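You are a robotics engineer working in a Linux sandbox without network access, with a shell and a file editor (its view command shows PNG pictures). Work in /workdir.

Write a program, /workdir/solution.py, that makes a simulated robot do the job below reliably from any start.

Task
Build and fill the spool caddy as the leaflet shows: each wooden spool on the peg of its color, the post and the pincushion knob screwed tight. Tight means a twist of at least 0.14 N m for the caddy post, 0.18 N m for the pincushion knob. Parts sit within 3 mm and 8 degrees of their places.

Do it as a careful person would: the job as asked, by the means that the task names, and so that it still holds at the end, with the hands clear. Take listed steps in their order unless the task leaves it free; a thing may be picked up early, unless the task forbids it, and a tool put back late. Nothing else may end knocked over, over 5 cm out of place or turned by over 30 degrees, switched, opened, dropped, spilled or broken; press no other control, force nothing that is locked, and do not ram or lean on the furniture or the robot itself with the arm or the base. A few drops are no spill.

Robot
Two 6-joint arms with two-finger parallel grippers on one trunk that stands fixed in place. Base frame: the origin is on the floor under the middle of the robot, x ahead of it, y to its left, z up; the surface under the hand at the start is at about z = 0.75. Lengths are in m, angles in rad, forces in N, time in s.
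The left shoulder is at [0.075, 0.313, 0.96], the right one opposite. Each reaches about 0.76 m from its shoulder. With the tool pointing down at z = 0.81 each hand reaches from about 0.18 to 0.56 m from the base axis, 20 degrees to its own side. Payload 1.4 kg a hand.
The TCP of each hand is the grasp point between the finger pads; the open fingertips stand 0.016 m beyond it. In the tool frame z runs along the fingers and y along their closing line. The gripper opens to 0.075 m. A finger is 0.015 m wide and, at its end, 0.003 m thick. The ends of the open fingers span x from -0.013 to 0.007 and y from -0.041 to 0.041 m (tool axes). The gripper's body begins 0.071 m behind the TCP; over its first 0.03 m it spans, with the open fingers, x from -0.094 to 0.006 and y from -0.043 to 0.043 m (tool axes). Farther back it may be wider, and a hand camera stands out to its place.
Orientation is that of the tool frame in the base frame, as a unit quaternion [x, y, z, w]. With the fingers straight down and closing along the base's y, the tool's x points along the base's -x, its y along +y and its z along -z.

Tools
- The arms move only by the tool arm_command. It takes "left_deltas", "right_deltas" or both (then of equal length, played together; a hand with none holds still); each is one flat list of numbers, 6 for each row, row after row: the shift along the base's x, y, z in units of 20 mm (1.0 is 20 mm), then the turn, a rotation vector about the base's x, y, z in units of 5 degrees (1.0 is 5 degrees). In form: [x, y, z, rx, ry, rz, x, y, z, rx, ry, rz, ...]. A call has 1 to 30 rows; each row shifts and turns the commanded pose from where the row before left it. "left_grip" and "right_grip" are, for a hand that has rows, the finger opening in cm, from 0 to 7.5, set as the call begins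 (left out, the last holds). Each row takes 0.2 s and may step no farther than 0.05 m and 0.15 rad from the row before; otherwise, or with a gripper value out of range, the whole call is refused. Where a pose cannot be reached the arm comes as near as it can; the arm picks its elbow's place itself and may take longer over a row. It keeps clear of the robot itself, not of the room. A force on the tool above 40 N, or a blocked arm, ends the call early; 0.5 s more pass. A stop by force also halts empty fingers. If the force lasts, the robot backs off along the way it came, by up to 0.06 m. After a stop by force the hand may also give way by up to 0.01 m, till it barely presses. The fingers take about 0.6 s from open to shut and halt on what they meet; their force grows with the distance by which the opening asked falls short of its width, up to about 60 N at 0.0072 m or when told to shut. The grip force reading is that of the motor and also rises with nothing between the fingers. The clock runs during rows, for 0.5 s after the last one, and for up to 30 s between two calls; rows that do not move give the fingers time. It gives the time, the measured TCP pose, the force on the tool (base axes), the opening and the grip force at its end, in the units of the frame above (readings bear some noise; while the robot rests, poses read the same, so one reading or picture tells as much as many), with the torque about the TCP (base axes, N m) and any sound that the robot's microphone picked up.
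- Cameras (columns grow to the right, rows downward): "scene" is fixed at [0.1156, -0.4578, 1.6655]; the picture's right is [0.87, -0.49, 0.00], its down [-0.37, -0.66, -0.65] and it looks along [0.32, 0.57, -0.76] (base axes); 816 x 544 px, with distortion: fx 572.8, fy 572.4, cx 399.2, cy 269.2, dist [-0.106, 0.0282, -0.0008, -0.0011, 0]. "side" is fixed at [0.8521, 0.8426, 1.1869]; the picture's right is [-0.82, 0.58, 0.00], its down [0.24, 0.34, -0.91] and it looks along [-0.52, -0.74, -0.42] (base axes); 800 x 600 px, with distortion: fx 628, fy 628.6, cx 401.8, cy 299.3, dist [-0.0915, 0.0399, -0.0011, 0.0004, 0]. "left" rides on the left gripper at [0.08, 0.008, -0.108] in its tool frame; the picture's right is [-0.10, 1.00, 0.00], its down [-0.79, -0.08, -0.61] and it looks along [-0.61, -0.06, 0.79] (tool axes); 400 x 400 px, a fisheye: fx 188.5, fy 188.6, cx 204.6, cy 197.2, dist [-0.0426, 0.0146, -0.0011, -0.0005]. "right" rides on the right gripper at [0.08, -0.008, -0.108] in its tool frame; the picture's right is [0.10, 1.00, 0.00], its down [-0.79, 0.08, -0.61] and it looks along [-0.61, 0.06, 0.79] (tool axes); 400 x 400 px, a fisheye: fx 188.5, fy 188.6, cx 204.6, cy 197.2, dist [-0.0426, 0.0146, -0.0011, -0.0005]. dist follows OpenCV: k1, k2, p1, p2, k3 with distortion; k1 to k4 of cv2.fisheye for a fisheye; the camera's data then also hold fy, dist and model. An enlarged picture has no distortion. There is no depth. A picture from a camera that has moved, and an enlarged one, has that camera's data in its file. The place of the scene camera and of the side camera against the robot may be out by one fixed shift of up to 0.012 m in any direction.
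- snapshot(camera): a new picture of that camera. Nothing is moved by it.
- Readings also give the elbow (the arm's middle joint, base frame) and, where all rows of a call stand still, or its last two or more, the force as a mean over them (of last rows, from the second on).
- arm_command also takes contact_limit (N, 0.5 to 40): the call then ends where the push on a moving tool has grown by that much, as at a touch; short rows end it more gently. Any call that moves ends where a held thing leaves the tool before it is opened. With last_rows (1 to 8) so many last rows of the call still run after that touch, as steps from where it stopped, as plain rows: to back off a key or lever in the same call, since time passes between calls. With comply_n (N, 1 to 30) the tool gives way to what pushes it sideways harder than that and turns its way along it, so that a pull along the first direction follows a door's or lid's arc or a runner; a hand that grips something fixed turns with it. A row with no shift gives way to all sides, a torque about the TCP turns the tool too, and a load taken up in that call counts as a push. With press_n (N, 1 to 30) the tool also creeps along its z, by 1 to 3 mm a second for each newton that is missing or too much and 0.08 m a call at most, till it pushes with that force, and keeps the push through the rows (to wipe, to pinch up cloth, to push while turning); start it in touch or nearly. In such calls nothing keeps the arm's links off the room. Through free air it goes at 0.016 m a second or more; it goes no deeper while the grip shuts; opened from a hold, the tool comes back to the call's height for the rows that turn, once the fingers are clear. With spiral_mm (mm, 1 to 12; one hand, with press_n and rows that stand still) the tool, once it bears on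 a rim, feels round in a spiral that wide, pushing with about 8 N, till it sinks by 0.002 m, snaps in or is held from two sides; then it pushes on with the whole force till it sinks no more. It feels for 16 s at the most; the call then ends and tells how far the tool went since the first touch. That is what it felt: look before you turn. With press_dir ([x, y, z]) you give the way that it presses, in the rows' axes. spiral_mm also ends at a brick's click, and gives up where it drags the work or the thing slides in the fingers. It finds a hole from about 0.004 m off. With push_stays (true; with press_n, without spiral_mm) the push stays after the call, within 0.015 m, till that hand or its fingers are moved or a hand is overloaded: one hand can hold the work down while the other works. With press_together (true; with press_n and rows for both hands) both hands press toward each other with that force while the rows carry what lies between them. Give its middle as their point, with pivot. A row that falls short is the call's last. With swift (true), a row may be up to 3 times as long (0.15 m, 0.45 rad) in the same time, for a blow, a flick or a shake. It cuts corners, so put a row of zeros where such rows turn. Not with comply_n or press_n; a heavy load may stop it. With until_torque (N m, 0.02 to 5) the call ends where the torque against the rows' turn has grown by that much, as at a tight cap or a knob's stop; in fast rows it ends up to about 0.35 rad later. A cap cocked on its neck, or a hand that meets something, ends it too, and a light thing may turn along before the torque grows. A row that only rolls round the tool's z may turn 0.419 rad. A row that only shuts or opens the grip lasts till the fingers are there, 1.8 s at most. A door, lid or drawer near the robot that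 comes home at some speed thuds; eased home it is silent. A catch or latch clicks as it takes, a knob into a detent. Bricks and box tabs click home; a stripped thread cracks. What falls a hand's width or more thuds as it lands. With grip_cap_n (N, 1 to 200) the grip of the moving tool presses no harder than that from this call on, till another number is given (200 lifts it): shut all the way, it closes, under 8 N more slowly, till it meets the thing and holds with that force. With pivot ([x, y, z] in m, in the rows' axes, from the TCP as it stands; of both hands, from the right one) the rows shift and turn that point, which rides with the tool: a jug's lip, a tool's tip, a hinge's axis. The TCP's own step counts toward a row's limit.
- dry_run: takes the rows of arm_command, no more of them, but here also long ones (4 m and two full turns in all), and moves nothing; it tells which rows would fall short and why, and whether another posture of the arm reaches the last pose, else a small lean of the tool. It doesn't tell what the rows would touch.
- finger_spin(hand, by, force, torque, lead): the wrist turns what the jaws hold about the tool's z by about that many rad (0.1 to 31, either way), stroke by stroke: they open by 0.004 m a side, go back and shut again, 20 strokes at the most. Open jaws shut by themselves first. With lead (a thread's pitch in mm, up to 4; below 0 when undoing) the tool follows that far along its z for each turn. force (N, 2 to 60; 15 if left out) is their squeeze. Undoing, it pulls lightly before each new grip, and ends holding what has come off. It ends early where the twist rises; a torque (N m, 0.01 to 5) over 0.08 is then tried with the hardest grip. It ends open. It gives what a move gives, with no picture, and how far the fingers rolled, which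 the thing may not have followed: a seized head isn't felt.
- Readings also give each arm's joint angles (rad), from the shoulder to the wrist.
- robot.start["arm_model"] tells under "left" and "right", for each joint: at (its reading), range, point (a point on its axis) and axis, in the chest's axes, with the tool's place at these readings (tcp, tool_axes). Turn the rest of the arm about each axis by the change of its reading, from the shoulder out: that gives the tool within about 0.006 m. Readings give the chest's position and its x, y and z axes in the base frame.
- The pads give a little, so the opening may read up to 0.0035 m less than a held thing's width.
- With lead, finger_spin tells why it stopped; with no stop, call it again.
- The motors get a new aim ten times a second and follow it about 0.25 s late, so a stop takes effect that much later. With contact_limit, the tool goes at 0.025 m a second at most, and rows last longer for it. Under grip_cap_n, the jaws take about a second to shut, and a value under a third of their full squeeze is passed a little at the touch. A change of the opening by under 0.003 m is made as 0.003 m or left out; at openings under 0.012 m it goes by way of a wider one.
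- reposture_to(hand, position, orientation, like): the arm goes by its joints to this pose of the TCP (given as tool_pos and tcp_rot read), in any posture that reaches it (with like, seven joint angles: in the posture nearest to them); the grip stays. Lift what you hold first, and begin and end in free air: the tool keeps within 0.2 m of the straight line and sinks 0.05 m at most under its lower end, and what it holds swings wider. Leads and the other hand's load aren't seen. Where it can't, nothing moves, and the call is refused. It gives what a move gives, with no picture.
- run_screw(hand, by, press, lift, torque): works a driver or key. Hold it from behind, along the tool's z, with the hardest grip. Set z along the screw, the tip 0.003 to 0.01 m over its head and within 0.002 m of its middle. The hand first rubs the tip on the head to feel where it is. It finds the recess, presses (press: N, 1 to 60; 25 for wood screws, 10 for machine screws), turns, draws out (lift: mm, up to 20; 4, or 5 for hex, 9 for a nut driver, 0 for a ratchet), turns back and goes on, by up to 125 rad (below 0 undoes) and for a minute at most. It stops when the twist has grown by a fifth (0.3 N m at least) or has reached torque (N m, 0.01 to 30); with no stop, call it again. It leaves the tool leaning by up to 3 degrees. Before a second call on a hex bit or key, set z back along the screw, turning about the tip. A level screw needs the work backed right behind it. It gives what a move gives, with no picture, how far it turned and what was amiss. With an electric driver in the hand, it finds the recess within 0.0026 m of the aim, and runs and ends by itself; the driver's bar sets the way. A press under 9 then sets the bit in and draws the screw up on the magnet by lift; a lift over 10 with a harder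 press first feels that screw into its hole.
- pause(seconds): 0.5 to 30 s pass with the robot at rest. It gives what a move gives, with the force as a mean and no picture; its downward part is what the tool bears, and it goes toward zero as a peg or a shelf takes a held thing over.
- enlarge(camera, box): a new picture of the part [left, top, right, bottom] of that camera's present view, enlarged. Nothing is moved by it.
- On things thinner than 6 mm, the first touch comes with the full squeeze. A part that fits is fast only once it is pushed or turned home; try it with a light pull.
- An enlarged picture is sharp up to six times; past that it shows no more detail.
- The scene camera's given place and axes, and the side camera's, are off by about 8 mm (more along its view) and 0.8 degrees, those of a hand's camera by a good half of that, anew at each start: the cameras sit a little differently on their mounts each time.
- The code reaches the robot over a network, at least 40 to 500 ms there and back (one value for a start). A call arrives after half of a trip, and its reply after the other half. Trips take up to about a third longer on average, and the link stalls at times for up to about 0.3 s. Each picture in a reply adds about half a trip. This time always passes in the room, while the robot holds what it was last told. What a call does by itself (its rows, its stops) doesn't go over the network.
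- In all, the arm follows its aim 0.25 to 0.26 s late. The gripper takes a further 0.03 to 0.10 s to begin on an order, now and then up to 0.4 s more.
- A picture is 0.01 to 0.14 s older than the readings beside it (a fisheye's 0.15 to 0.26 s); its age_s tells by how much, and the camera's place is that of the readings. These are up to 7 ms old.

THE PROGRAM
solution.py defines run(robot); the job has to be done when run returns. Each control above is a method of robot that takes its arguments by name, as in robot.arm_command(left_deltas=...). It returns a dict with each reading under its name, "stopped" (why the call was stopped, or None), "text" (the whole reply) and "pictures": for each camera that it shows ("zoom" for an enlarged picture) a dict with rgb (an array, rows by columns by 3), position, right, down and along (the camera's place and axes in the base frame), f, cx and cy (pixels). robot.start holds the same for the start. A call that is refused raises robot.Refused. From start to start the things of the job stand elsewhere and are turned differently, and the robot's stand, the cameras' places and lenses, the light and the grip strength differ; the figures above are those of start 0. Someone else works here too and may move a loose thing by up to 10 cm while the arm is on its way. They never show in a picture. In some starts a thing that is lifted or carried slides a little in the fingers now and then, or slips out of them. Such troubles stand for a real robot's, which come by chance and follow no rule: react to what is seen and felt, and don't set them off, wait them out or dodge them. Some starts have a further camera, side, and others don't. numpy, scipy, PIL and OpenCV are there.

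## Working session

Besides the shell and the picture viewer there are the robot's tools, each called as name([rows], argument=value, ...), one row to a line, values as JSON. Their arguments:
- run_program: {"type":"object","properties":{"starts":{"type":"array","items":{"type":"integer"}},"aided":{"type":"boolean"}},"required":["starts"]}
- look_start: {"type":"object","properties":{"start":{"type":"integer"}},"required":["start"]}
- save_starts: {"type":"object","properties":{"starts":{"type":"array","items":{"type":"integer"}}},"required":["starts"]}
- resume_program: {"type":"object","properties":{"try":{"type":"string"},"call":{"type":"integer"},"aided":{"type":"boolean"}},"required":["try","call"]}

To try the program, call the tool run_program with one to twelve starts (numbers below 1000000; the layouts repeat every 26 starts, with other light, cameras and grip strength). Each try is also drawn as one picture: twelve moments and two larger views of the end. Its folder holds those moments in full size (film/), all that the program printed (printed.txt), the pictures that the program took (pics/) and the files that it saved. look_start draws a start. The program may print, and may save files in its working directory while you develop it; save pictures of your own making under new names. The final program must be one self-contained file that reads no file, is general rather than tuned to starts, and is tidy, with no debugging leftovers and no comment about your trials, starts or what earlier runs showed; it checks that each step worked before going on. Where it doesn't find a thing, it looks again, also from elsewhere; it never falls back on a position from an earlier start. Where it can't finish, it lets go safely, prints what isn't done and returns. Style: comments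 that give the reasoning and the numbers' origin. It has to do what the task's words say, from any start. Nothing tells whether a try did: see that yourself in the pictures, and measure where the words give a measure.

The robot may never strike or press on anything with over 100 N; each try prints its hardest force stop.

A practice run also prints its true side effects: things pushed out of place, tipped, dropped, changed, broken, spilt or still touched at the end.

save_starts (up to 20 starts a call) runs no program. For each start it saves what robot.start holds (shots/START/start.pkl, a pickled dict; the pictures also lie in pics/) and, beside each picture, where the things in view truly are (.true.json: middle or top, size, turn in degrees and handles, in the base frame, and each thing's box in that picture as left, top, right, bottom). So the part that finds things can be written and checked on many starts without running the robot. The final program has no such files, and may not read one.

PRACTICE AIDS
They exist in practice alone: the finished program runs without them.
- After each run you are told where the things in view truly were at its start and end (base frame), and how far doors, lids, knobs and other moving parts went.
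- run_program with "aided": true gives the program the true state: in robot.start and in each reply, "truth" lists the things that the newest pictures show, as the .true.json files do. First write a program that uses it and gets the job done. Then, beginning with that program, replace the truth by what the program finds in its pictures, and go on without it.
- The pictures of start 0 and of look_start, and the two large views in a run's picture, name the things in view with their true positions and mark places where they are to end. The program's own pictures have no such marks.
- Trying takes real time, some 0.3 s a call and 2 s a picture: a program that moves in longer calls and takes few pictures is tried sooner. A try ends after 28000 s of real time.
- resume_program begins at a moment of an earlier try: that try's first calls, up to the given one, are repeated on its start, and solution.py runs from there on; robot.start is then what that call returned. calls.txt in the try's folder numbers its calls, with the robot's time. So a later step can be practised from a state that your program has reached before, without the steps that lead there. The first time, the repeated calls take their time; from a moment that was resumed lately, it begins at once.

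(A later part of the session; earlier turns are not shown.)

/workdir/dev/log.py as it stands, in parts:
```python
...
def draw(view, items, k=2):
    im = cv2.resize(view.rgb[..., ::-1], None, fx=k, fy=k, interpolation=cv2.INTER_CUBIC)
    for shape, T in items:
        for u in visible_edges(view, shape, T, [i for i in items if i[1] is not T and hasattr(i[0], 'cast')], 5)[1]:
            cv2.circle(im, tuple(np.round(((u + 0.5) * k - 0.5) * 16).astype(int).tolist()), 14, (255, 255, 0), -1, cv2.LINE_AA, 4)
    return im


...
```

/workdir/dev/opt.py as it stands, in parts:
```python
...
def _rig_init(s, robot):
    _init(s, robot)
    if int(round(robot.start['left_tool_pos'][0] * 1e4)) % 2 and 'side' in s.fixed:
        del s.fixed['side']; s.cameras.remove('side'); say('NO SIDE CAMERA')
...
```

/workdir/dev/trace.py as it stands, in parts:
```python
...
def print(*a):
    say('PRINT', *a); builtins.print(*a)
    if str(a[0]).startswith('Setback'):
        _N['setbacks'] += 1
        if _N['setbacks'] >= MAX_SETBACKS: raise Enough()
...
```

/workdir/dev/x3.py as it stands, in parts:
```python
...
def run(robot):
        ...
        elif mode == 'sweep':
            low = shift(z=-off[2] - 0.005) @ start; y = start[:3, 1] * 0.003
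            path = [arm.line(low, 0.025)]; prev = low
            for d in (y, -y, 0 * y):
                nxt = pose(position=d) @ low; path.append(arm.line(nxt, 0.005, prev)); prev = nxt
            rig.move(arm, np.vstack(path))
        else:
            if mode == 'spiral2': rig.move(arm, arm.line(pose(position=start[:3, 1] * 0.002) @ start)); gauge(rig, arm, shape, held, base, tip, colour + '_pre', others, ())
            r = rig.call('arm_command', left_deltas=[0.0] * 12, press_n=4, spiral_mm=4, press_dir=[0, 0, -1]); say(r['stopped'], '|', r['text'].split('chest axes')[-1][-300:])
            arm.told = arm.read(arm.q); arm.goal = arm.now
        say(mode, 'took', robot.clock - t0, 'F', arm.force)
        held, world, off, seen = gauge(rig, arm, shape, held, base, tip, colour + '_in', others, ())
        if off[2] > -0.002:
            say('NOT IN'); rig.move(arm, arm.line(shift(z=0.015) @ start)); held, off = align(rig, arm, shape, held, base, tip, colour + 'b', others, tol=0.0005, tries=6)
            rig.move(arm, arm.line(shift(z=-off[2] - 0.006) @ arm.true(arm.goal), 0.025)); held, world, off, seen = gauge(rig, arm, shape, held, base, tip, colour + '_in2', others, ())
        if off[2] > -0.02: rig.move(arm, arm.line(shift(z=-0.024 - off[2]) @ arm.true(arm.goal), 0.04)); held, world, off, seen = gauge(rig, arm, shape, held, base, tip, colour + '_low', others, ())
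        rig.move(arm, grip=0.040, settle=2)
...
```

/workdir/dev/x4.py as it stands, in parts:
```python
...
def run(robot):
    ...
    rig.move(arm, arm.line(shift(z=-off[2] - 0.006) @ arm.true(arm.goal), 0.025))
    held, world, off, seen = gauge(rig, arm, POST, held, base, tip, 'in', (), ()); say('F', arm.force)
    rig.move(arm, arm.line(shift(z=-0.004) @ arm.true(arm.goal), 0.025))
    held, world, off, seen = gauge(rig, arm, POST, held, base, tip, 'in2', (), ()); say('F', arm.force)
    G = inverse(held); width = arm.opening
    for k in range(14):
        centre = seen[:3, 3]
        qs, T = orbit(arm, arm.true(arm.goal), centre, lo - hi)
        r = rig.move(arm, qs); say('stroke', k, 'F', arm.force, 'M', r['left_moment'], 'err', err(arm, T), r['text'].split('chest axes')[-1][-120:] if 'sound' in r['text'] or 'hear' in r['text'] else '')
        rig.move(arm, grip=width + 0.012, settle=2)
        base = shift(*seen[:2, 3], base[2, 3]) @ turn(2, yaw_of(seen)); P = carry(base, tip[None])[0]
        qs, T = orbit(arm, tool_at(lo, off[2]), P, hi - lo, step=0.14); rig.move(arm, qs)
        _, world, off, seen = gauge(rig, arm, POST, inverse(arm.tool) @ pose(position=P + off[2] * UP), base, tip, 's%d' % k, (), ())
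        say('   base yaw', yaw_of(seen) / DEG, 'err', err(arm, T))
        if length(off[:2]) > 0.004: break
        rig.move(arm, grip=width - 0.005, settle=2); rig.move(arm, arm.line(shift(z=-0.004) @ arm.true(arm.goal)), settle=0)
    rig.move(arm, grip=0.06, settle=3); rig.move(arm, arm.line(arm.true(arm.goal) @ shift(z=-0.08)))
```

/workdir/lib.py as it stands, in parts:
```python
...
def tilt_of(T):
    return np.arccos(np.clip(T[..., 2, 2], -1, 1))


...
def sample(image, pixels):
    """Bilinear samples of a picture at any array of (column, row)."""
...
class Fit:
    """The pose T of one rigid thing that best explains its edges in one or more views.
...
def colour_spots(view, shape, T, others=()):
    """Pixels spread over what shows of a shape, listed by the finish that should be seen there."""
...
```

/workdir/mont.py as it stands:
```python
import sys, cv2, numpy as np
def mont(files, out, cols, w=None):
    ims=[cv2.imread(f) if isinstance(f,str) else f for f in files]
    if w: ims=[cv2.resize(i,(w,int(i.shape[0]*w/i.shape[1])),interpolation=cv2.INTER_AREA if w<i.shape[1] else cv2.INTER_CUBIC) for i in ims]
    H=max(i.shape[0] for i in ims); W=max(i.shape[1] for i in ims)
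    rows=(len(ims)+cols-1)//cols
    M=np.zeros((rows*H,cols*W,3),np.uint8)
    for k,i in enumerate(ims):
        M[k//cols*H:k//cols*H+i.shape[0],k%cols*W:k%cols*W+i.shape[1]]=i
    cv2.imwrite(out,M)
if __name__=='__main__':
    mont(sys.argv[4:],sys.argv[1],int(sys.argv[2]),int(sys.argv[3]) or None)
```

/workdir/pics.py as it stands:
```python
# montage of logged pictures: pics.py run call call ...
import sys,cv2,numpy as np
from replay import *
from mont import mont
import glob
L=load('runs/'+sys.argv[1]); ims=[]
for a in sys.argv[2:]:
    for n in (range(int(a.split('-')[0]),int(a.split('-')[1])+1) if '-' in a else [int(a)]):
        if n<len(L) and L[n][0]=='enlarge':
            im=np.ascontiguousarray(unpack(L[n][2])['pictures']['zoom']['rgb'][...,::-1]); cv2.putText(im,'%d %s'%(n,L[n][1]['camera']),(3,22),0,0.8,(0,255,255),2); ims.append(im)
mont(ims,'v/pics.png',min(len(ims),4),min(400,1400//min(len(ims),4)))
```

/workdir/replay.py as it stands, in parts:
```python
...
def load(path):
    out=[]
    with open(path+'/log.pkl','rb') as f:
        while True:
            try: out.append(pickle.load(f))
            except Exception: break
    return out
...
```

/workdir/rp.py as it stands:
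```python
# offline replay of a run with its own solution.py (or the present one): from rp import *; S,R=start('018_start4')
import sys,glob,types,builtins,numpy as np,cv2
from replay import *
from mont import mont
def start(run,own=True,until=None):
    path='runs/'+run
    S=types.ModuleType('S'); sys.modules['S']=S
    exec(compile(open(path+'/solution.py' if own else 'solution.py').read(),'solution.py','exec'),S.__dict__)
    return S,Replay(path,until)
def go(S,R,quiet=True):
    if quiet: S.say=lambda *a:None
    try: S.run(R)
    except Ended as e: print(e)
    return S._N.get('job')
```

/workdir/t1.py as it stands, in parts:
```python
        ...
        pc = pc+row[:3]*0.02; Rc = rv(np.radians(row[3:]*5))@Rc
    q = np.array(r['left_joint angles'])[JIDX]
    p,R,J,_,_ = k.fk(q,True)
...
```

```bash
cd /workdir && grep "overview\|calib" runs/027_start9/say.txt | cut -c1-260; ./sy 027 9 0 900 190 | grep -v "stroke\|gauge\|held \[" | head -70
```

```text
[13 9] overview base [530.17 123.23] -96.99 true [[0.546, 0.125, 0.775], -97.0] leaflet [638.47  75.45] 14.63 boards [[504.0, 374.0, 89, 0.095], [524.0, -98.0, 0, 0.105]] true [([0.54, -0.095], -90.0), ([0.521, 0.377], -91.0)]
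[58 107] calib left 9 rms [0.2  0.23 0.33 0.03 0.03 0.04] offset [ 1.77  4.57 -0.64 20.36 -1.46  1.23]
[58 107] calib right 9 rms [0.18 0.27 0.37 0.03 0.05 0.03] offset [ -0.76  -3.55  -4.46   0.11  22.49 -21.02]
[63 107] overview base [542.59 127.01] -96.82 true [[0.546, 0.125, 0.775], -97.0] leaflet [663.14 150.95] 0.05 boards [[515.0, 379.0, 89, 0.095], [537.0, -93.0, 0, 0.105]] true [([0.54, -0.095], -90.0), ([0.521, 0.377], -91.0)]
[1 0] NO SIDE CAMERA
[113 107] search None False post err [-13 -4 0] t91; green err [-14 -4 0] t0; yellow err [-13 -4 0] t0; orange err [-12 -4 0] t0; red err [-14 -4 0] t0; white err [152 -575 -28] t0; purple e
[113 107] plan post [558 306 773] t91 left cost 0.59 stage [0.23 0.27] t90 pitch 10 open 44 q [0.02 1.04 -0.55 0.91 0.1 -0.62]
[119 191] hover [12.71 4.18 -0.05] [571 311 773] t91 REPLAN
[119 191] plan post [571 311 773] t91 left cost 0.61 stage [0.23 0.27] t90 pitch 10 open 44 q [0.02 1.12 -0.69 0.98 0.1 -0.61]
[125 214] hover [-0.17 -0.1 0.01] [571 311 773] t91 ok
[126 220] down err [1.04 1.2 1.08] F [0.6 1.1 2.4]
[132 233] down err [0.55 0.33 1.75] F [-0.1 2.5 5.3]
[134 237] plan post [280 240 765] t90 left cost 0.40 seat pitch -35 open 44 q [-0.37 0.88 0.17 1.11 0.09 0.13]
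[137 242] hover [-2.39 -2.36 -0.55] [278 238 764] t91 REPLAN
[137 242] plan post [278 238 764] t91 left cost 1.17 seat pitch -35 open 53 q [-0.27 0.89 0.16 1.12 -0.01 -0.01]
[140 246] hover [0.07 -0.03 -0.03] [278 238 764] t91 ok
[141 250] down err [1.08 0.58 -0.33] F [1.5 0.7 1.8]
[159 278] enter OK 236:1.1@2 3:0.5@3 2:0.3@-3 W:0.7@-10
[165 284] inspect [-0.2 -0.19 3.31] lean [-0.14 0.1 0.] +++ sup
[168 295] down err [0.43 0.34 0.2] F [-0.8 2. 3.2]
[227 461] inspect [-0.19 0.03 0.3] lean [-0.02 0.17 0.] +++ sup
[227 461] plan green [446 437 779] t0 left cost 0.02 seat pitch 40 open 44 q [0.33 0.41 0.73 -0.28 0.01 -0.01]
[233 469] hover [12.72 4.34 0.] [459 441 779] t0 REPLAN
[233 469] plan green [459 441 779] t0 left cost 0.02 seat pitch 40 open 44 q [0.33 0.44 0.67 -0.26 0.01 -0.01]
[239 482] hover [-0.51 -0.31 0.] [458 441 779] t0 ok
[240 489] down err [1.1 1.44 0.6] F [-0.4 1.4 4.3]
[256 513] enter OK 236:0.8@6 2:0.7@-2 W:1.4@-6
[262 520] inspect [0.2 -0.43 -0.29] lean [-0.09 -0.05 0.] +++ sup
[262 520] plan yellow [505 375 779] t0 left cost 0.04 seat pitch 40 open 44 q [0.16 0.52 0.54 -0.2 0.01 -0.01]
[267 528] hover [0. 0. 0.] [505 375 779] t0 ok
[268 535] down err [1.87 0.17 2.24] F [0.8 0.4 3.3]
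[269 537] PRINT Setback: the fingers missed the yellow spool.
[293 543] search None False yellow err [-1 0 0] t0; orange err [1 0 0] t0; red err [-1 0 0] t0; white err [174 -572 2] t0; purple err [0 -1 1] t90; blue err [0 1 0] t0; tier err [0 0 0] t0; 
[293 543] plan yellow [583 375 779] t0 left cost 0.17 seat pitch 40 open 44 q [0.16 0.74 0.13 -0.01 -0.1 0.13]
[299 563] hover [0. 0. 0.] [583 375 779] t0 ok
[300 571] down err [1.25 0.94 1.67] F [0.3 1.3 3.1]
[301 573] PRINT Setback: the fingers missed the yellow spool.
[324 579] search None False yellow err [0 0 1] t90; orange err [0 0 0] t0; red err [-1 0 0] t0; white err [147 -585 -5] t0; purple err [0 -1 1] t90; blue err [0 1 0] t0; tier err [0 0 0] t0;
[324 579] plan yellow [651 396 765] t90 left cost 3.07 seat pitch 50 open 44 q [0.13 0.95 -0.06 -0.21 0.12 -0.1]
[328 600] hover [8.8 4. 0.01] [660 400 765] t90 ok
[329 610] down err [2.62 0.81 3.47] F [1. 0.4 3.7]
[349 641] enter OK 256:0.6@6 256:0.4@6 2:0.4@-2 W:2.2@-10
[355 647] inspect [-0.19 -0.4 -0.33] lean [0.13 0.02 0.] +++ sup
[355 647] plan orange [286 154 770] t0 left cost 0.29 seat pitch 30 open 44 q [-0.55 0.07 1.13 -0.17 -0.08 0.12]
[358 660] hover [12.62 1.85 0.] [299 156 770] t0 REPLAN
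[358 660] plan orange [299 156 770] t0 left cost 0.22 seat pitch 30 open 44 q [-0.55 0.1 1.09 -0.17 0.01 -0.03]
[360 666] hover [-0.12 0.28 0.] [299 156 770] t0 ok
[361 670] down err [0.02 -0.31 1.92] F [1.3 1.3 3.7]
[383 701] enter OK 26:0.1@6 2:0.3@0 W:0.7@-2 W:1.7@-11
[389 706] inspect [0.54 0.1 -0.26] lean [0.06 -0.01 0.] +++ sup
[389 706] plan red [642 493 770] t0 left cost 0.09 seat pitch 40 open 44 q [0.31 1.06 -0.45 0.24 0.03 -0.02]
[393 714] hover [-0.18 0.07 0.] [642 493 770] t0 ok
[394 718] down err [1.69 -0.37 4.58] F [0.1 0.8 3.7]
[415 750] enter OK 2:0.4@9 26:0.4@7 126:0.3@6 2:0.3@6 2:0.1@6 2:0.1@6 2:0.5@-1 W:0.1@-11
[421 755] inspect [0.53 -0.2 -0.42] lean [-0.17 0.05 0.] +++ sup
[421 755] plan white [591 -207 774] t27 right cost 2.48 spin 90 pitch 60 open 53 q [-0.07 1.08 -0.42 0.62 1.01 -1.22]
[424 768] down err [2.13 -0.93 2.82] F [0.9 -0.3 3.1]
[430 785] plan white [591 -207 774] t27 right cost 2.41 seat pitch 60 open 53 q [-0.07 1.08 -0.42 0.62 1.01 -1.22]
[437 796] hover [0. 0. 0.] [591 -207 774] t27 ok
[438 805] down err [1.28 -0.73 0.82] F [0.6 1. 2.9]
[439 807] PRINT Setback: the fingers missed the white spool.
[474 813] search None False white err [169 -504 -24] t0; purple err [0 -1 1] t90; blue err [0 1 0] t0; tier err [0 -1 0] t0; knob err [0 0 0] t0; bobbin err [1 0 0] t0; bobbin err [1 0 0] t0
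[474 813] plan white [613 -127 755] t51 right cost 3.03 stage [0.4 -0.] t0 pitch 52 open 44 q [0.39 0.87 0.11 -0.27 -0.34 0.29]
[477 881] GONE white [613 -127 755] t51
[505 881] search None False white err [169 -506 -24] t0; purple err [0 -1 1] t90; blue err [0 1 0] t0; tier err [0 -1 0] t0; knob err [20 4 0] t0; bobbin err [1 0 0] t0; bobbin err [12 5 0] 
[505 881] hover [0.28 -1.44 0.37] [614 -128 755] t51 ok
[506 926] down err [1.46 1.29 2.06] F [1.2 1.3 3.1]
[507 928] PRINT Setback: the fingers missed the white spool.
[542 935] search None False white err [169 -505 -24] t0; purple err [0 -1 1] t90; blue err [0 1 0] t0; tier err [0 -1 0] t0; knob err [0 0 0] t0; bobbin err [1 0 0] t0; bobbin err [1 -1 0] t
[542 935] plan white [613 -128 755] t51 right cost 2.31 stage [0.4 -0.] t0 pitch 25 open 44 q [0.33 1.17 -0.72 0.71 -0.17 0.34]
[545 1003] GONE white [613 -128 755] t51
[575 1003] search None False white err [168 -508 -25] t0; purple err [0 -1 1] t90; blue err [0 1 0] t0; tier err [0 -1 0] t0; knob err [15 4 0] t0; bobbin err [1 0 0] t0; bobbin err [1 -1 0]
[575 1003] hover [-1.01 -2.78 -1.31] [612 -130 754] t51 ok
[576 1049] down err [0.43 0.71 3.52] F [2.3 1.7 5.1]
```

```bash
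cd /workdir && python3 - <<'E'
from replay import *
L=load('runs/027_start9')
print([(n,L[n][1].get('camera'),L[n][1].get('box')) for n in list(range(55,66))+list(range(451,475)) if L[n][0]=='enlarge'])
E
python3 pics.py 027_start9 7 57 58 59 265 266 434 435
```

```text
[(55, 'right', [153, 76, 245, 156]), (57, 'scene', [297, 247, 445, 359]), (58, 'scene', [296, 252, 444, 366]), (59, 'left', [138, 129, 211, 202]), (60, 'left', [53, 92, 299, 291]), (61, 'right', [249, 149, 322, 221]), (62, 'right', [193, 138, 362, 282]), (63, 'scene', [223, 163, 463, 305]), (64, 'scene', [102, 144, 334, 265]), (65, 'scene', [371, 187, 607, 352]), (451, 'scene', [9, 129, 230, 232]), (452, 'scene', [535, 215, 774, 400]), (453, 'scene', [115, 239, 416, 452]), (454, 'scene', [0, 210, 267, 386]), (455, 'scene', [287, 274, 586, 531]), (456, 'scene', [0, 188, 150, 337]), (457, 'scene', [490, 313, 798, 544]), (458, 'scene', [232, 258, 381, 357]), (459, 'scene', [336, 291, 485, 390]), (460, 'scene', [331, 346, 479, 445]), (461, 'scene', [112, 351, 260, 449]), (462, 'scene', [414, 336, 562, 435]), (463, 'scene', [517, 298, 665, 397]), (464, 'scene', [304, 198, 452, 297]), (465, 'scene', [461, 248, 609, 347]), (466, 'scene', [248, 107, 397, 206]), (467, 'scene', [289, 115, 437, 214]), (468, 'scene', [520, 259, 668, 358]), (469, 'scene', [122, 265, 270, 364]), (470, 'scene', [376, 132, 525, 231]), (471, 'scene', [457, 148, 605, 247]), (472, 'scene', [53, 211, 201, 310]), (473, 'scene', [146, 240, 294, 338])]
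```

View /workdir/v/pics.png

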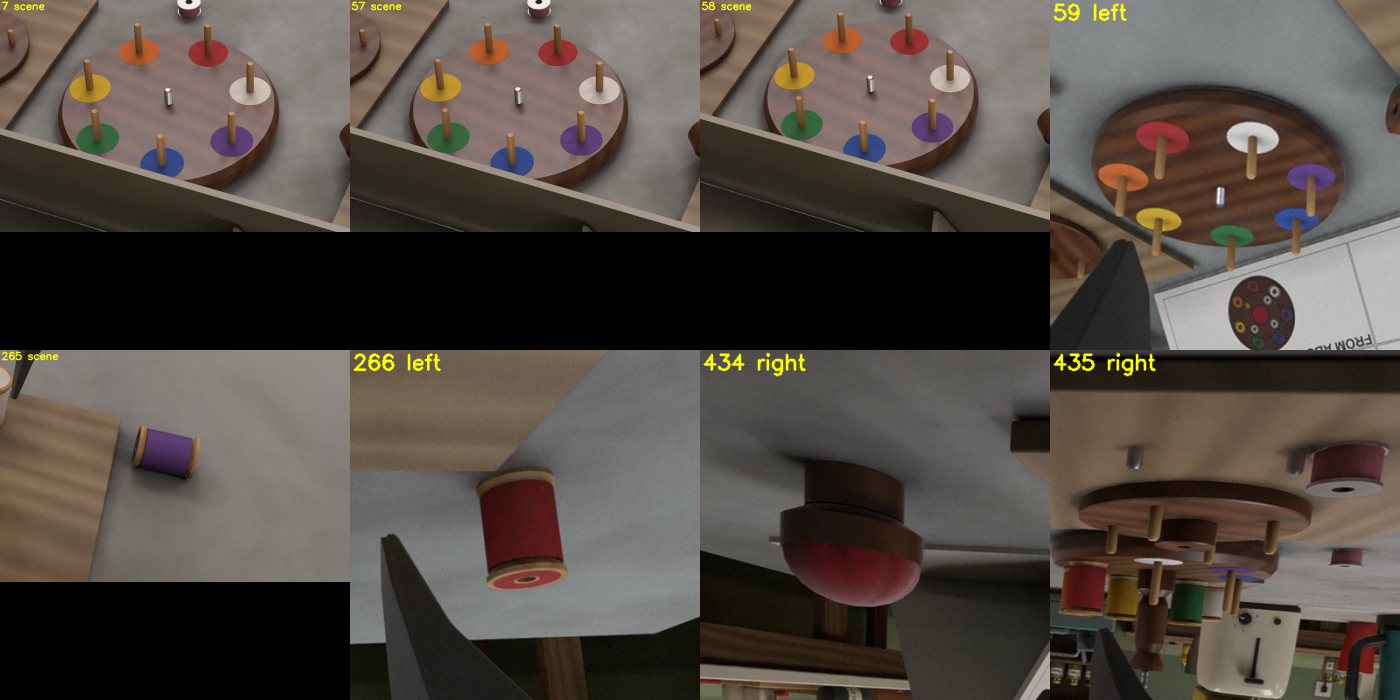

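```bash
cd /workdir && cat replay.py; python3 - <<'E'
from replay import *
L=load('runs/027_start9')
print([(n,L[n][0],L[n][1].get('camera')) for n in list(range(261,270))+list(range(292,302))])
for t in L[0][2]['truth']: print(t['name'],t['centre'],t['tilt'])
E
python3 pics.py 027_start9 263 264 293 294 295 296 297 298
```

```text
import pickle, cv2, numpy as np
def load(path):
    out=[]
    with open(path+'/log.pkl','rb') as f:
        while True:
            try: out.append(pickle.load(f))
            except Exception: break
    return out
def unpack(r):
    r=dict(r); r['pictures']={c:{**p,'rgb':cv2.imdecode(p['rgb'],1)} for c,p in r.get('pictures',{}).items()}; return r
class Ended(BaseException): pass
class Replay:
    offline=True
    class Refused(Exception): pass
    def __init__(s,path,until=None):
        s.log=load(path); s.start=unpack(s.log[0][2]); s.n=1; s.until=until or len(s.log); s.truth={t['name'] + (str(t['centre']) if 'bobbin' in t['name'] else ''):t for t in s.start.get('truth',[])}; s.clock=0
    def __getattr__(s,name):
        if name.startswith('__'): raise AttributeError(name)
        def f(**k):
            if s.n>=s.until: raise Ended('end of log at %d'%s.n)
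            n,kk,r=s.log[s.n]
            if n!=name: raise Ended('call %d: log has %s, program calls %s'%(s.n,n,name))
            s.n+=1
            if 'refused' in r: raise s.Refused(r['refused'])
            for t in r.get('truth',[]): s.truth[t['name'] + (str(t['centre']) if 'bobbin' in t['name'] else '')]=t
            s.clock=r.get('clock',s.clock)
            return unpack(r)
        return f
[(261, 'enlarge', 'right'), (262, 'arm_command', None), (263, 'enlarge', 'left'), (264, 'enlarge', 'scene'), (265, 'enlarge', 'scene'), (266, 'enlarge', 'left'), (267, 'arm_command', None), (268, 'arm_command', None), (269, 'arm_command', None), (292, 'enlarge', 'scene'), (293, 'arm_command', None), (294, 'enlarge', 'left'), (295, 'enlarge', 'scene'), (296, 'enlarge', 'left'), (297, 'enlarge', 'left'), (298, 'enlarge', 'scene'), (299, 'arm_command', None), (300, 'arm_command', None), (301, 'arm_command', None)]
caddy base [0.546, 0.125, 0.775] 0
green wooden spool [0.463, 0.439, 0.779] 0
white wooden spool [0.461, 0.379, 0.779] 0
red wooden spool [0.648, 0.49, 0.77] 0
purple wooden spool [0.459, 0.507, 0.764] 90
yellow wooden spool [0.521, 0.377, 0.779] 0
blue wooden spool [0.753, 0.41, 0.77] 0
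orange wooden spool [0.302, 0.156, 0.77] 0
upper caddy tier [0.538, -0.064, 0.769] 0
pink-wound steel bobbin [0.451, -0.165, 0.765] 0
pink-wound steel bobbin [0.501, -0.158, 0.765] 0
pink-wound steel bobbin [0.415, 0.089, 0.756] 0
brass thimble [0.368, -0.226, 0.761] 0
caddy post [0.575, 0.308, 0.773] 91
pincushion knob [0.729, -0.154, 0.772] 0
bobbin board [0.54, -0.095, 0.758] 0
```

View /workdir/v/pics.png

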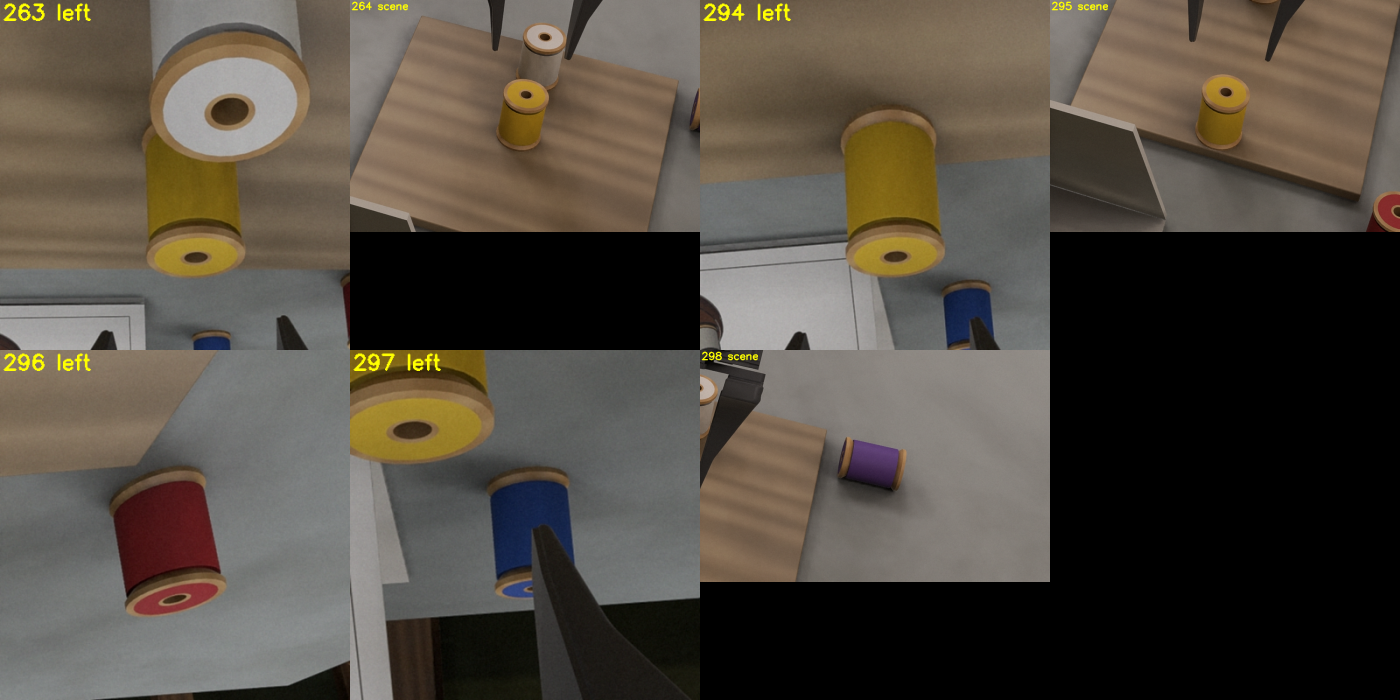

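```bash
cd /workdir && cat > t31.py <<'E'
from rp import *
S,R=start('027_start9',until=300)
oc=S.coloured
def col(view,shape,T,fin,others=()):
    r=oc(view,shape,T,fin,others)
    if not r and len(fin)==1:
        sp=S.colour_spots(view,shape,T,others)
        if fin[0] in sp: print('[%d]'%R.n,'colour fail',fin,len(sp[fin[0]]),np.percentile(S.sample(view.tint,sp[fin[0]]),[20,50,80],axis=0).T.round(2).tolist(),np.median(S.sample(view.smooth,sp[fin[0]]),0))
    return r
S.coloured=col
osi=S.sightings
def si(view,kind,c,rad):
    r=osi(view,kind,c,rad)
    if kind.colour=='white' and r: print('[%d]'%R.n,'white sightings',[(round(float(a),2),(p*1000).round()) for a,p in r])
    return r
S.sightings=si
orc=S.recognise
def rc(view,kind,near,rad,others=()):
    r=orc(view,kind,near,rad,others)
    if kind.colour=='white': print('[%d]'%R.n,'recognise white',(near*1000).round(),r and (r.support,r.seen))
    return r
S.recognise=rc
go(S,R)
E
OMP_NUM_THREADS=1 python3 t31.py
```

```text
[64] white sightings [(0.52, array([231., 124., 768.])), (0.33, array([246., 173., 768.])), (0.3, array([406.,  90., 768.]))]
[65] white sightings [(0.52, array([ 176., -428.,  768.])), (0.31, array([ 363., -453.,  768.])), (0.21, array([ 150., -148.,  768.]))]
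[66] white sightings [(0.49, array([226., 159., 768.])), (0.29, array([432., 480., 768.])), (0.24, array([411., 375., 768.]))]
[67] white sightings [(0.51, array([ 177., -428.,  768.])), (0.48, array([ 393., -530.,  768.])), (0.47, array([ 510., -536.,  768.]))]
[68] white sightings [(0.25, array([430., 478., 768.])), (0.2, array([417., 410., 768.])), (0.2, array([494., 485., 768.]))]
[69] white sightings [(0.51, array([590.,  36., 768.])), (0.42, array([810., -40., 768.])), (0.23, array([495.,  33., 768.]))]
[70] white sightings [(0.22, array([ 598., -198.,  768.])), (0.22, array([ 483., -162.,  768.])), (0.16, array([ 598., -327.,  768.]))]
[71] white sightings [(0.5, array([594., 232., 768.])), (0.49, array([693., 248., 768.])), (0.42, array([636., 356., 768.]))]
[72] white sightings [(0.48, array([ 672., -541.,  768.])), (0.45, array([ 502., -536.,  768.])), (0.45, array([ 621., -541.,  768.]))]
[73] white sightings [(0.31, array([516., 484., 768.])), (0.11, array([591., 479., 768.])), (0.1, array([632., 442., 768.]))]
[79] recognise white [231. 124. 768.] None
[80] recognise white [590.  36. 768.] (np.float64(0.6168015583431745), np.float64(229.29909020151433))
[81] recognise white [594. 232. 768.] (np.float64(0.5910641507948916), np.float64(244.6760644382722))
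[83] recognise white [226. 159. 768.] None
[84] recognise white [693. 248. 768.] None
[88] recognise white [636. 356. 768.] (np.float64(0.5174022704316686), np.float64(191.0136250829484))
[89] recognise white [810. -40. 768.] None
[94] recognise white [246. 173. 768.] None
[95] recognise white [516. 484. 768.] None
[96] recognise white [406.  90. 768.] None
[97] recognise white [432. 480. 768.] None
[98] recognise white [411. 375. 768.] (np.float64(0.6469782516915299), np.float64(187.2226458414379))
[99] recognise white [495.  33. 768.] None
[100] recognise white [ 598. -198.  768.] (np.float64(0.7650717240068303), np.float64(67.6256166053268))
Setback: the fingers missed the yellow spool.
[277] colour fail ['white'] 128 [[0.14, 0.15, 0.15], [0.22, 0.23, 0.25]] [93.16 78.7  59.6 ]
[277] recognise white [ 610. -194.  751.] (np.float64(0.5288487921498514), np.float64(77.63495239930947))
end of log at 300
```

```bash
cd /workdir && cat > t31.py <<'E'
from rp import *
S,R=start('027_start9',until=300)
ims=[]
orc=S.recognise
def rc(view,kind,near,rad,others=()):
    r=orc(view,kind,near,rad,others)
    if kind.colour=='white' and r:
        im=S.draw(view,[(kind.shape,r.T)],1); im[view.covered>0.5]//=2; cv2.putText(im,'%d %.2f %d'%(R.n-1,r.support,r.seen),(5,40),0,1.3,(0,255,255),2); ims.append(im)
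    return r
S.recognise=rc
oF=S.Fit.__init__
def F(s,sights,guess,prior,others=(),reaches=(10,6,4,2.5,2)):
    oF(s,sights,guess,prior,others,reaches)
    if R.n in(264,295):
        print(R.n,s.support,s.seen,(s.T-guess)[:3,3]*1000,S.tilt_of(s.T)/S.DEG)
        if S.tilt_of(s.T)<0.3 and not any(n==R.n for n in done):
            done.append(R.n); v=sights[0][0]; im=S.draw(v,[(sights[0][1],s.T)],1); im[v.covered>0.5]//=2; ims.append(im)
done=[]
S.Fit.__init__=F
go(S,R)
mont(ims,'v/pics.png',4,400)
E
OMP_NUM_THREADS=1 python3 t31.py
```

```text
264 0.4342691184941585 214.68407931460328 [11.68  1.5  -4.81] 3.317113500771791
264 0.434149730862272 212.68467776299943 [11.64  0.35 -4.99] 3.080971857922855
264 0.2636408133589134 228.0491877968405 [ 4.15 -0.42 -1.62] 8.386494441308924
264 0.2770169525628729 227.34950233412286 [ 4.08 -0.32 -1.67] 8.40267554626527
264 0.19899823901340663 268.42797049276896 [-0.25  0.8   0.63] 65.26434082183066
264 0.1657211933284998 150.0 [-2.75  0.85 -0.54] 66.76808602456623
264 0.1546576625098694 206.9468527887778 [ 2.78  0.7  -1.56] 90.75664916984158
264 0.13948602253642872 262.3 [-0.05 -0.24 -0.26] 92.25267457352778
Setback: the fingers missed the yellow spool.
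295 0.36324849704787826 229.05487470994848 [ 0.64  0.84 -1.11] 2.356883396916456
295 0.3964012677983798 227.05536211722455 [ 0.82  1.52 -0.81] 2.605892320636937
295 0.2682339503731475 229.04742222283323 [ 4.48 -0.47 -0.93] 3.8984501410838175
295 0.28482972464131373 228.34861447535383 [ 4.4  -0.41 -0.91] 3.7557729530968316
295 0.22322481589184867 135.0 [ 0.39  0.47 -1.67] 62.38327203771278
295 0.1922943937798379 131.0 [ 2.71 -2.34 -0.5 ] 50.973315196443025
295 0.16522484937978682 267.5 [ 0.79 -0.05 -0.47] 95.26713670512397
295 0.19331254551344032 206.6 [ 0.98 -0.4  -0.35] 85.09762830885097
end of log at 300
```

View /workdir/v/pics.png

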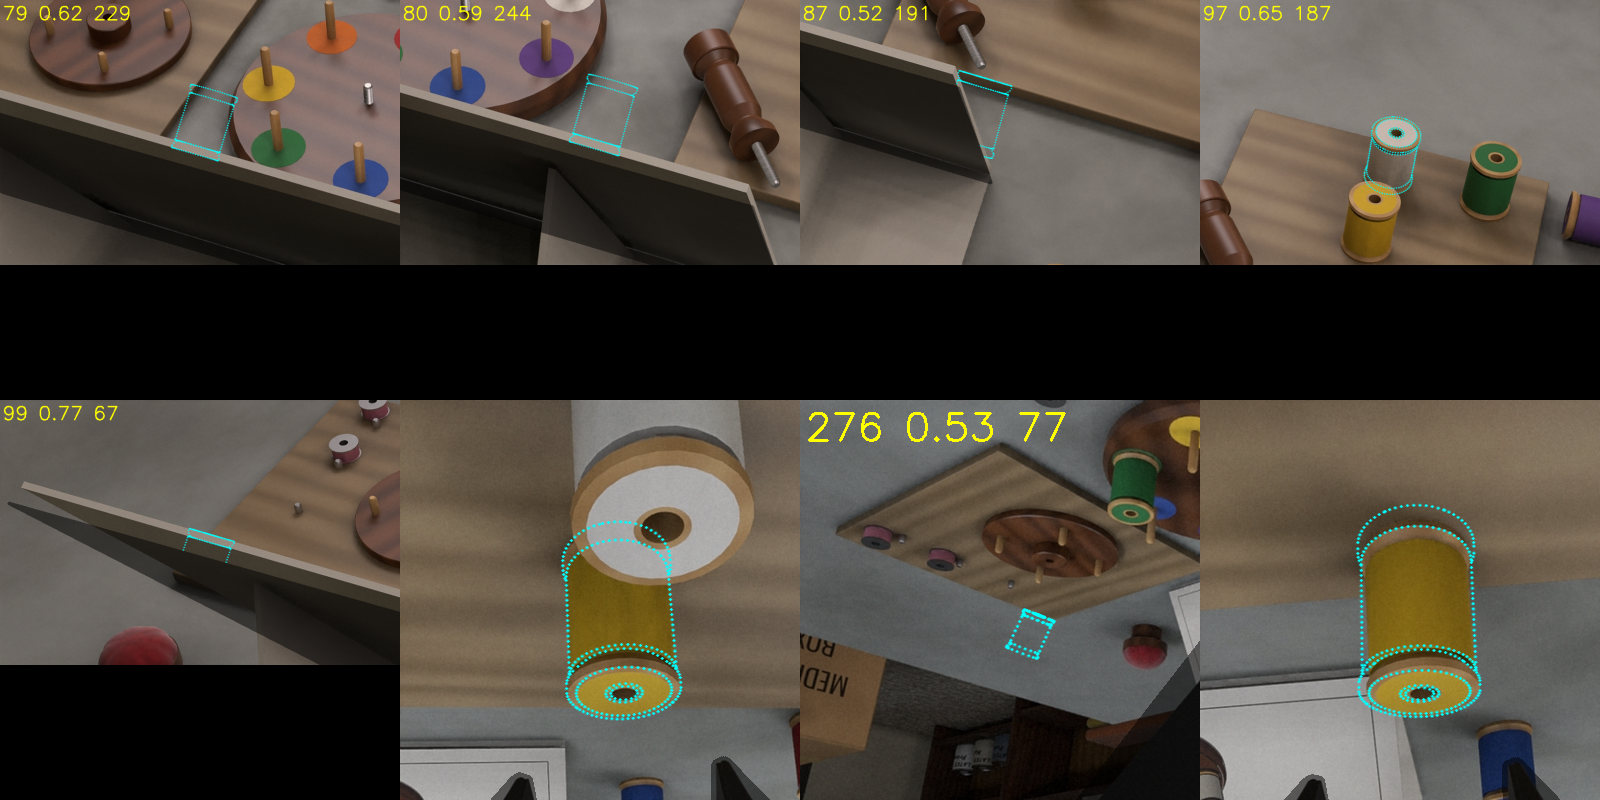

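```bash
cd /workdir && for s in 14 10; do echo == $s; grep "calib\|overview" runs/027_start$s/say.txt | cut -c1-150 | tail -1; ./sy 027 $s 0 1900 150 | grep -B3 -A1 "PRINT" | grep -v "stroke\|^--" | cut -c1-140 | head -48; done
```

```text
== 14
[69 119] overview base [536.28 -24.85] -85.26 true [[0.546, -0.03, 0.775], -86.0] leaflet [652.97  -4.16] 0.54 boards [[517.0, 220.0, 91, 0.095], [531
[388 742] enter OK 236:1.0@7 36:1.1@7 36:1.1@7 36:0.9@7 36:0.8@6 36:0.5@5 2:0.2@-3 W:2.9@-11
[395 748] inspect [0. 0.14 -0.36] lean [0.02 -0. 0.] ++++ sup
[395 748] plan orange [640 9 754] t32 NONE
[395 748] PRINT Setback: no hand can get at the orange spool.
[400 760] GONE orange [640 9 754] t32
[454 760] plan orange [627 -219 760] t29 right cost 3.14 seat pitch 50 open 53 q [-0.05 1.12 -0.53 0.52 0.78 -0.95]
[463 821] hover [0. 0. 0.] [627 -219 760] t29 ok
[464 834] down err [0.42 -1.33 1.27] F [0.1 0.4 3.1]
[465 836] PRINT Setback: the fingers missed the orange spool.
[523 843] search None False orange err [64 -84 -40] t90; red err [1 -2 1] t90; white err [0 -1 0] t0; purple err [0 -1 0] t0; blue err [-1 3
[568 899] search None False orange err [65 -84 -40] t90; red err [1 -2 1] t90; white err [0 -1 0] t0; purple err [0 -1 0] t0; blue err [-1 3
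[568 899] hover [0.59 0.19 -0.01] [592 -170 784] t29 ok
[569 941] down err [1.11 -0.28 0.78] F [-3.4 1.2 2.8]
[570 943] PRINT Setback: the fingers missed the orange spool.
[627 950] search None False orange err [106 95 -71] t90; red err [1 -2 1] t90; white err [0 -1 0] t0; purple err [0 -1 0] t0; blue err [-1 3
[714 1083] search None False orange err [66 -86 -40] t90; red err [1 -2 1] t90; white err [0 -1 0] t0; purple err [0 -1 0] t0; blue err [-1 
[714 1083] hover [2.63 -1.41 -0.04] [594 -172 784] t29 ok
[715 1124] down err [-0.9 0.04 -1.34] F [-1. -0.3 1.4]
[716 1126] PRINT Setback: the fingers missed the orange spool.
[775 1134] search None False orange err [65 -85 -40] t90; red err [1 -2 1] t90; white err [0 -1 0] t0; purple err [0 -1 0] t0; blue err [-1 
[823 1192] search None False orange err [65 -84 -40] t90; red err [1 -2 1] t90; white err [0 -1 0] t0; purple err [0 -1 0] t0; blue err [-1 
[823 1192] hover [-0.82 0.95 0.02] [592 -170 784] t29 ok
[824 1239] down err [1.36 -0.84 1.25] F [0.8 0.6 3.2]
[825 1241] PRINT Setback: the fingers missed the orange spool.
[842 1248] plan red [464 88 765] t89 left cost 2.42 seat pitch -30 open 44 q [-0.22 0.77 0.24 0.31 -0.54 -1.84]
[988 1535] enter OK 236:0.2@3 2:0.2@-6
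[995 1542] inspect [0.52 -0.22 0.48] lean [-0.05 0.03 -0.6] ++++ sup
[995 1542] plan knob [773 -297 772] t0 NONE
[995 1542] PRINT Setback: no hand can get at the pincushion knob.
[1006 1554] plan knob [773 -297 772] t0 right cost 3.56 seat pitch 58 open 60 q [-0.01 1.4 -0.94 0.08 -0.01 0.03]
[1009 1575] hover [4.1 0.83 0.] [777 -296 772] t0 REPLAN
[1009 1575] plan knob [777 -296 772] t0 NONE
[1009 1575] plan knob [777 -296 772] t0 NONE
[1009 1575] PRINT Setback: no hand can get at the pincushion knob.
[1019 1584] plan knob [777 -296 772] t0 NONE
[1019 1584] plan knob [777 -296 772] t0 NONE
[1019 1584] PRINT Setback: no hand can get at the pincushion knob.
[1027 1584] plan knob [777 -296 772] t0 NONE
[1027 1584] plan knob [777 -296 772] t0 NONE
[1027 1584] PRINT Setback: no hand can get at the pincushion knob.
[1027 1584] ENOUGH
== 10
[69 98] overview base [553.04 109.12] -97.27 true [[0.544, 0.101, 0.775], -98.0] leaflet [679.77 110.7 ] -0.08 boards [[537.0, 323.0, 1, 0.095], [551.
[288 463] inspect [-0.19 0.22 -0.33] lean [0.01 -0.03 0.] ++++ sup
[288 463] plan orange [305 426 770] t0 left cost 0.30 seat pitch 30 open 44 q [0.47 0.07 1.14 -0.16 0.02 -0.07]
[291 472] hover [0.62 -1.54 0.] [305 425 770] t0 ok
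[293 475] PRINT Setback: the left arm was stopped: it cannot go on that way.
[306 481] plan orange [305 425 770] t0 left cost 0.54 seat pitch 25 open 44 q [0.46 0.11 1.05 -0.02 0.02 -0.07]
[309 495] hover [0.16 -0.62 0.] [305 424 770] t0 ok
[311 499] PRINT Setback: the left arm was stopped: it cannot go on that way.
[324 505] plan orange [305 424 770] t0 left cost 0.61 seat pitch 35 open 44 q [0.7 0.19 0.97 0.18 -0.57 1.14]
[385 593] plan white [481 375 774] t90 left cost 3.17 seat pitch -45 open 66 q [0.57 0.78 0.43 0.24 -0.78 -1.78]
[389 605] hover [0. 0. 0.] [481 375 774] t90 ok
[390 609] down err [0.81 0.84 1.57] F [0.1 2.4 2.5]
[393 612] PRINT Setback: the white spool is not to be seen in the hand.
[400 633] down err [0.28 0.14 -0.2] F [1.8 2. 4.3]
[658 1126] enter OK 6:0.1@3 2:0.4@-4 W:1.3@-20
[664 1131] inspect [-0.64 0.06 0.5] lean [-0.02 0.11 -0.22] +++ sup
[664 1131] plan knob [757 -160 772] t0 NONE
[664 1131] PRINT Setback: no hand can get at the pincushion knob.
[672 1140] plan knob [757 -160 772] t0 NONE
[672 1140] plan knob [757 -160 772] t0 NONE
[672 1140] PRINT Setback: no hand can get at the pincushion knob.
[678 1140] plan knob [757 -160 772] t0 NONE
[678 1140] plan knob [757 -160 772] t0 NONE
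[678 1140] PRINT Setback: no hand can get at the pincushion knob.
[684 1140] plan knob [757 -160 772] t0 NONE
[684 1140] plan knob [757 -160 772] t0 NONE
[684 1140] PRINT Setback: no hand can get at the pincushion knob.
[690 1140] plan knob [757 -160 772] t0 right cost 10.72 seat pitch 60 open 60 q [0.2 1.39 -0.88 0.11 -0.05 -0.04]
[693 1176] hover [0.09 -3.05 0.] [757 -163 772] t0 ok
[694 1179] down err [0.21 1.21 2.27] F [-0.1 0.3 3.]
[695 1181] PRINT Setback: the fingers missed the pincushion knob.
[702 1188] plan bobbin [335 20 756] t0 left cost 1.71 seat pitch 40 open 35 q [-0.81 0.45 0.83 -0.41 -0.06 0.02]
[770 1309] gauge [-0.79 2.47 22.19] lean [0.46 0.51 0.] ++ sup 0.57
[777 1321] enter OK 236:2.4@6 23:2.1@5 23:1.2@4 3:1.1@4 36:1.0@4 3:0.9@4 2:1.3@-5
[784 1326] inspect [13.14 0.5 -0.07] lean [-0.09 -0. 0.] ++++ sup
[784 1326] PRINT Setback: the bobbin does not sit right.
[784 1326] ENOUGH
```

```bash
cd /workdir && python3 - <<'E'
from replay import *
import numpy as np
for s in (14,10):
    L=load('runs/027_start%d'%s)
    print(s,[(t['name'].replace(' wooden spool','').replace('pink-wound steel ',''),t['centre'],t['tilt']) for t in L[0][2]['truth']])
L=load('runs/027_start10')
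for n in (291,292,310):
    name,k,r=L[n]; print(n,name,np.array(k.get('left_deltas',[])).reshape(-1,6).round(2),r['left_tool_pos'],r['left_joint angles'],r['text'][r['text'].find('chest axes')+60:][:700])
E
./sy 027 14 0 400 200 | grep "search\|GONE"; ls runs/027_start14/film runs/027_start10/film
```

```text
14 [('caddy base', [0.546, -0.03, 0.775], 0), ('green', [0.506, 0.338, 0.764], 90), ('white', [0.453, 0.228, 0.779], 0), ('red', [0.473, 0.085, 0.764], 90), ('purple', [0.529, 0.258, 0.779], 0), ('yellow', [0.53, 0.215, 0.779], 0), ('blue', [0.381, 0.312, 0.77], 0), ('orange', [0.502, 0.38, 0.77], 0), ('upper caddy tier', [0.498, -0.205, 0.769], 0), ('bobbin', [0.488, -0.301, 0.765], 0), ('bobbin', [0.529, -0.343, 0.765], 0), ('bobbin', [0.477, -0.368, 0.756], 0), ('brass thimble', [0.609, -0.265, 0.77], 0), ('caddy post', [0.544, 0.352, 0.764], 91), ('pincushion knob', [0.781, -0.304, 0.772], 0), ('spool board', [0.53, 0.215, 0.754], 0)]
10 [('caddy base', [0.544, 0.101, 0.775], 0), ('green', [0.515, 0.408, 0.779], 0), ('white', [0.47, 0.315, 0.779], 0), ('red', [0.317, 0.155, 0.77], 0), ('purple', [0.446, 0.373, 0.779], 0), ('yellow', [0.53, 0.315, 0.779], 0), ('blue', [0.572, 0.45, 0.77], 0), ('orange', [0.298, 0.418, 0.77], 0), ('upper caddy tier', [0.498, -0.105, 0.769], 0), ('bobbin', [0.465, -0.205, 0.765], 0), ('bobbin', [0.515, -0.205, 0.765], 0), ('bobbin', [0.323, 0.015, 0.756], 0), ('brass thimble', [0.63, -0.332, 0.761], 0), ('caddy post', [0.303, 0.216, 0.764], 91), ('pincushion knob', [0.745, -0.172, 0.772], 0), ('spool board', [0.53, 0.315, 0.754], 0)]
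291 arm_command [[-0.01  0.06 -0.48 -0.14 -0.09 -0.25]
 [ 0.02 -0.02 -0.48 -0.03 -0.04 -0.07]
 [ 0.02 -0.01 -0.48 -0.03 -0.04 -0.07]
 [ 0.03 -0.02 -0.47 -0.03 -0.04 -0.07]
 [-0.08  0.15 -0.    0.11  0.06  0.4 ]
 [ 0.    0.    0.   -0.    0.   -0.  ]
 [ 0.07 -0.23 -0.12  0.03  0.05 -0.13]
 [-0.05 -0.   -0.11  0.04  0.05  0.09]
 [-0.04 -0.01 -0.12  0.04  0.05  0.09]
 [-0.    0.    0.   -0.    0.   -0.  ]
 [-0.    0.    0.   -0.    0.   -0.  ]] [0.2958, 0.419, 0.8086] [-0.473, -0.033, 0.0, 2.667, -0.012, 1.578, 0.056] 0]]
292 reposture_to [] [0.2953, 0.4186, 0.8097] [-0.471, -0.04, 0.0, 2.667, -0.007, 1.578, 0.056] 0]]
310 reposture_to [] [0.2961, 0.4159, 0.7925] [-0.464, 0.082, 0.0, 2.608, 0.021, 1.574, 0.063] 0]]
[171 119] search None False post err [-3 -1 0] t91; green err [-4 -2 1] t90; yellow err [-2 -1 0] t0; orange err [-3 -2 0] t0; red err [-2 -1 1] t90; white err [-2 -1 0] t0; purple err [-3 -1 0] t0; b
[331 663] GONE orange [491 388 770] t0
[368 663] search None False yellow err [-1 0 0] t0; orange err [106 98 -70] t90; red err [0 -1 1] t90; white err [-1 0 0] t0; purple err [-2 0 0] t0; blue err [-2 4 0] t0; tier err [1 0 0] t0; knob er
[400 760] GONE orange [640 9 754] t32
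runs/027_start10/film:
00_0s.png
01_38s.png
02_99s.png
03_138s.png
04_195s.png
05_312s.png
06_436s.png
07_667s.png
08_822s.png
09_961s.png
10_1188s.png
11_1327s.png

runs/027_start14/film:
00_0s.png
01_48s.png
02_87s.png
03_137s.png
04_215s.png
05_384s.png
06_531s.png
07_735s.png
08_910s.png
09_1147s.png
10_1342s.png
11_1609s.png
```

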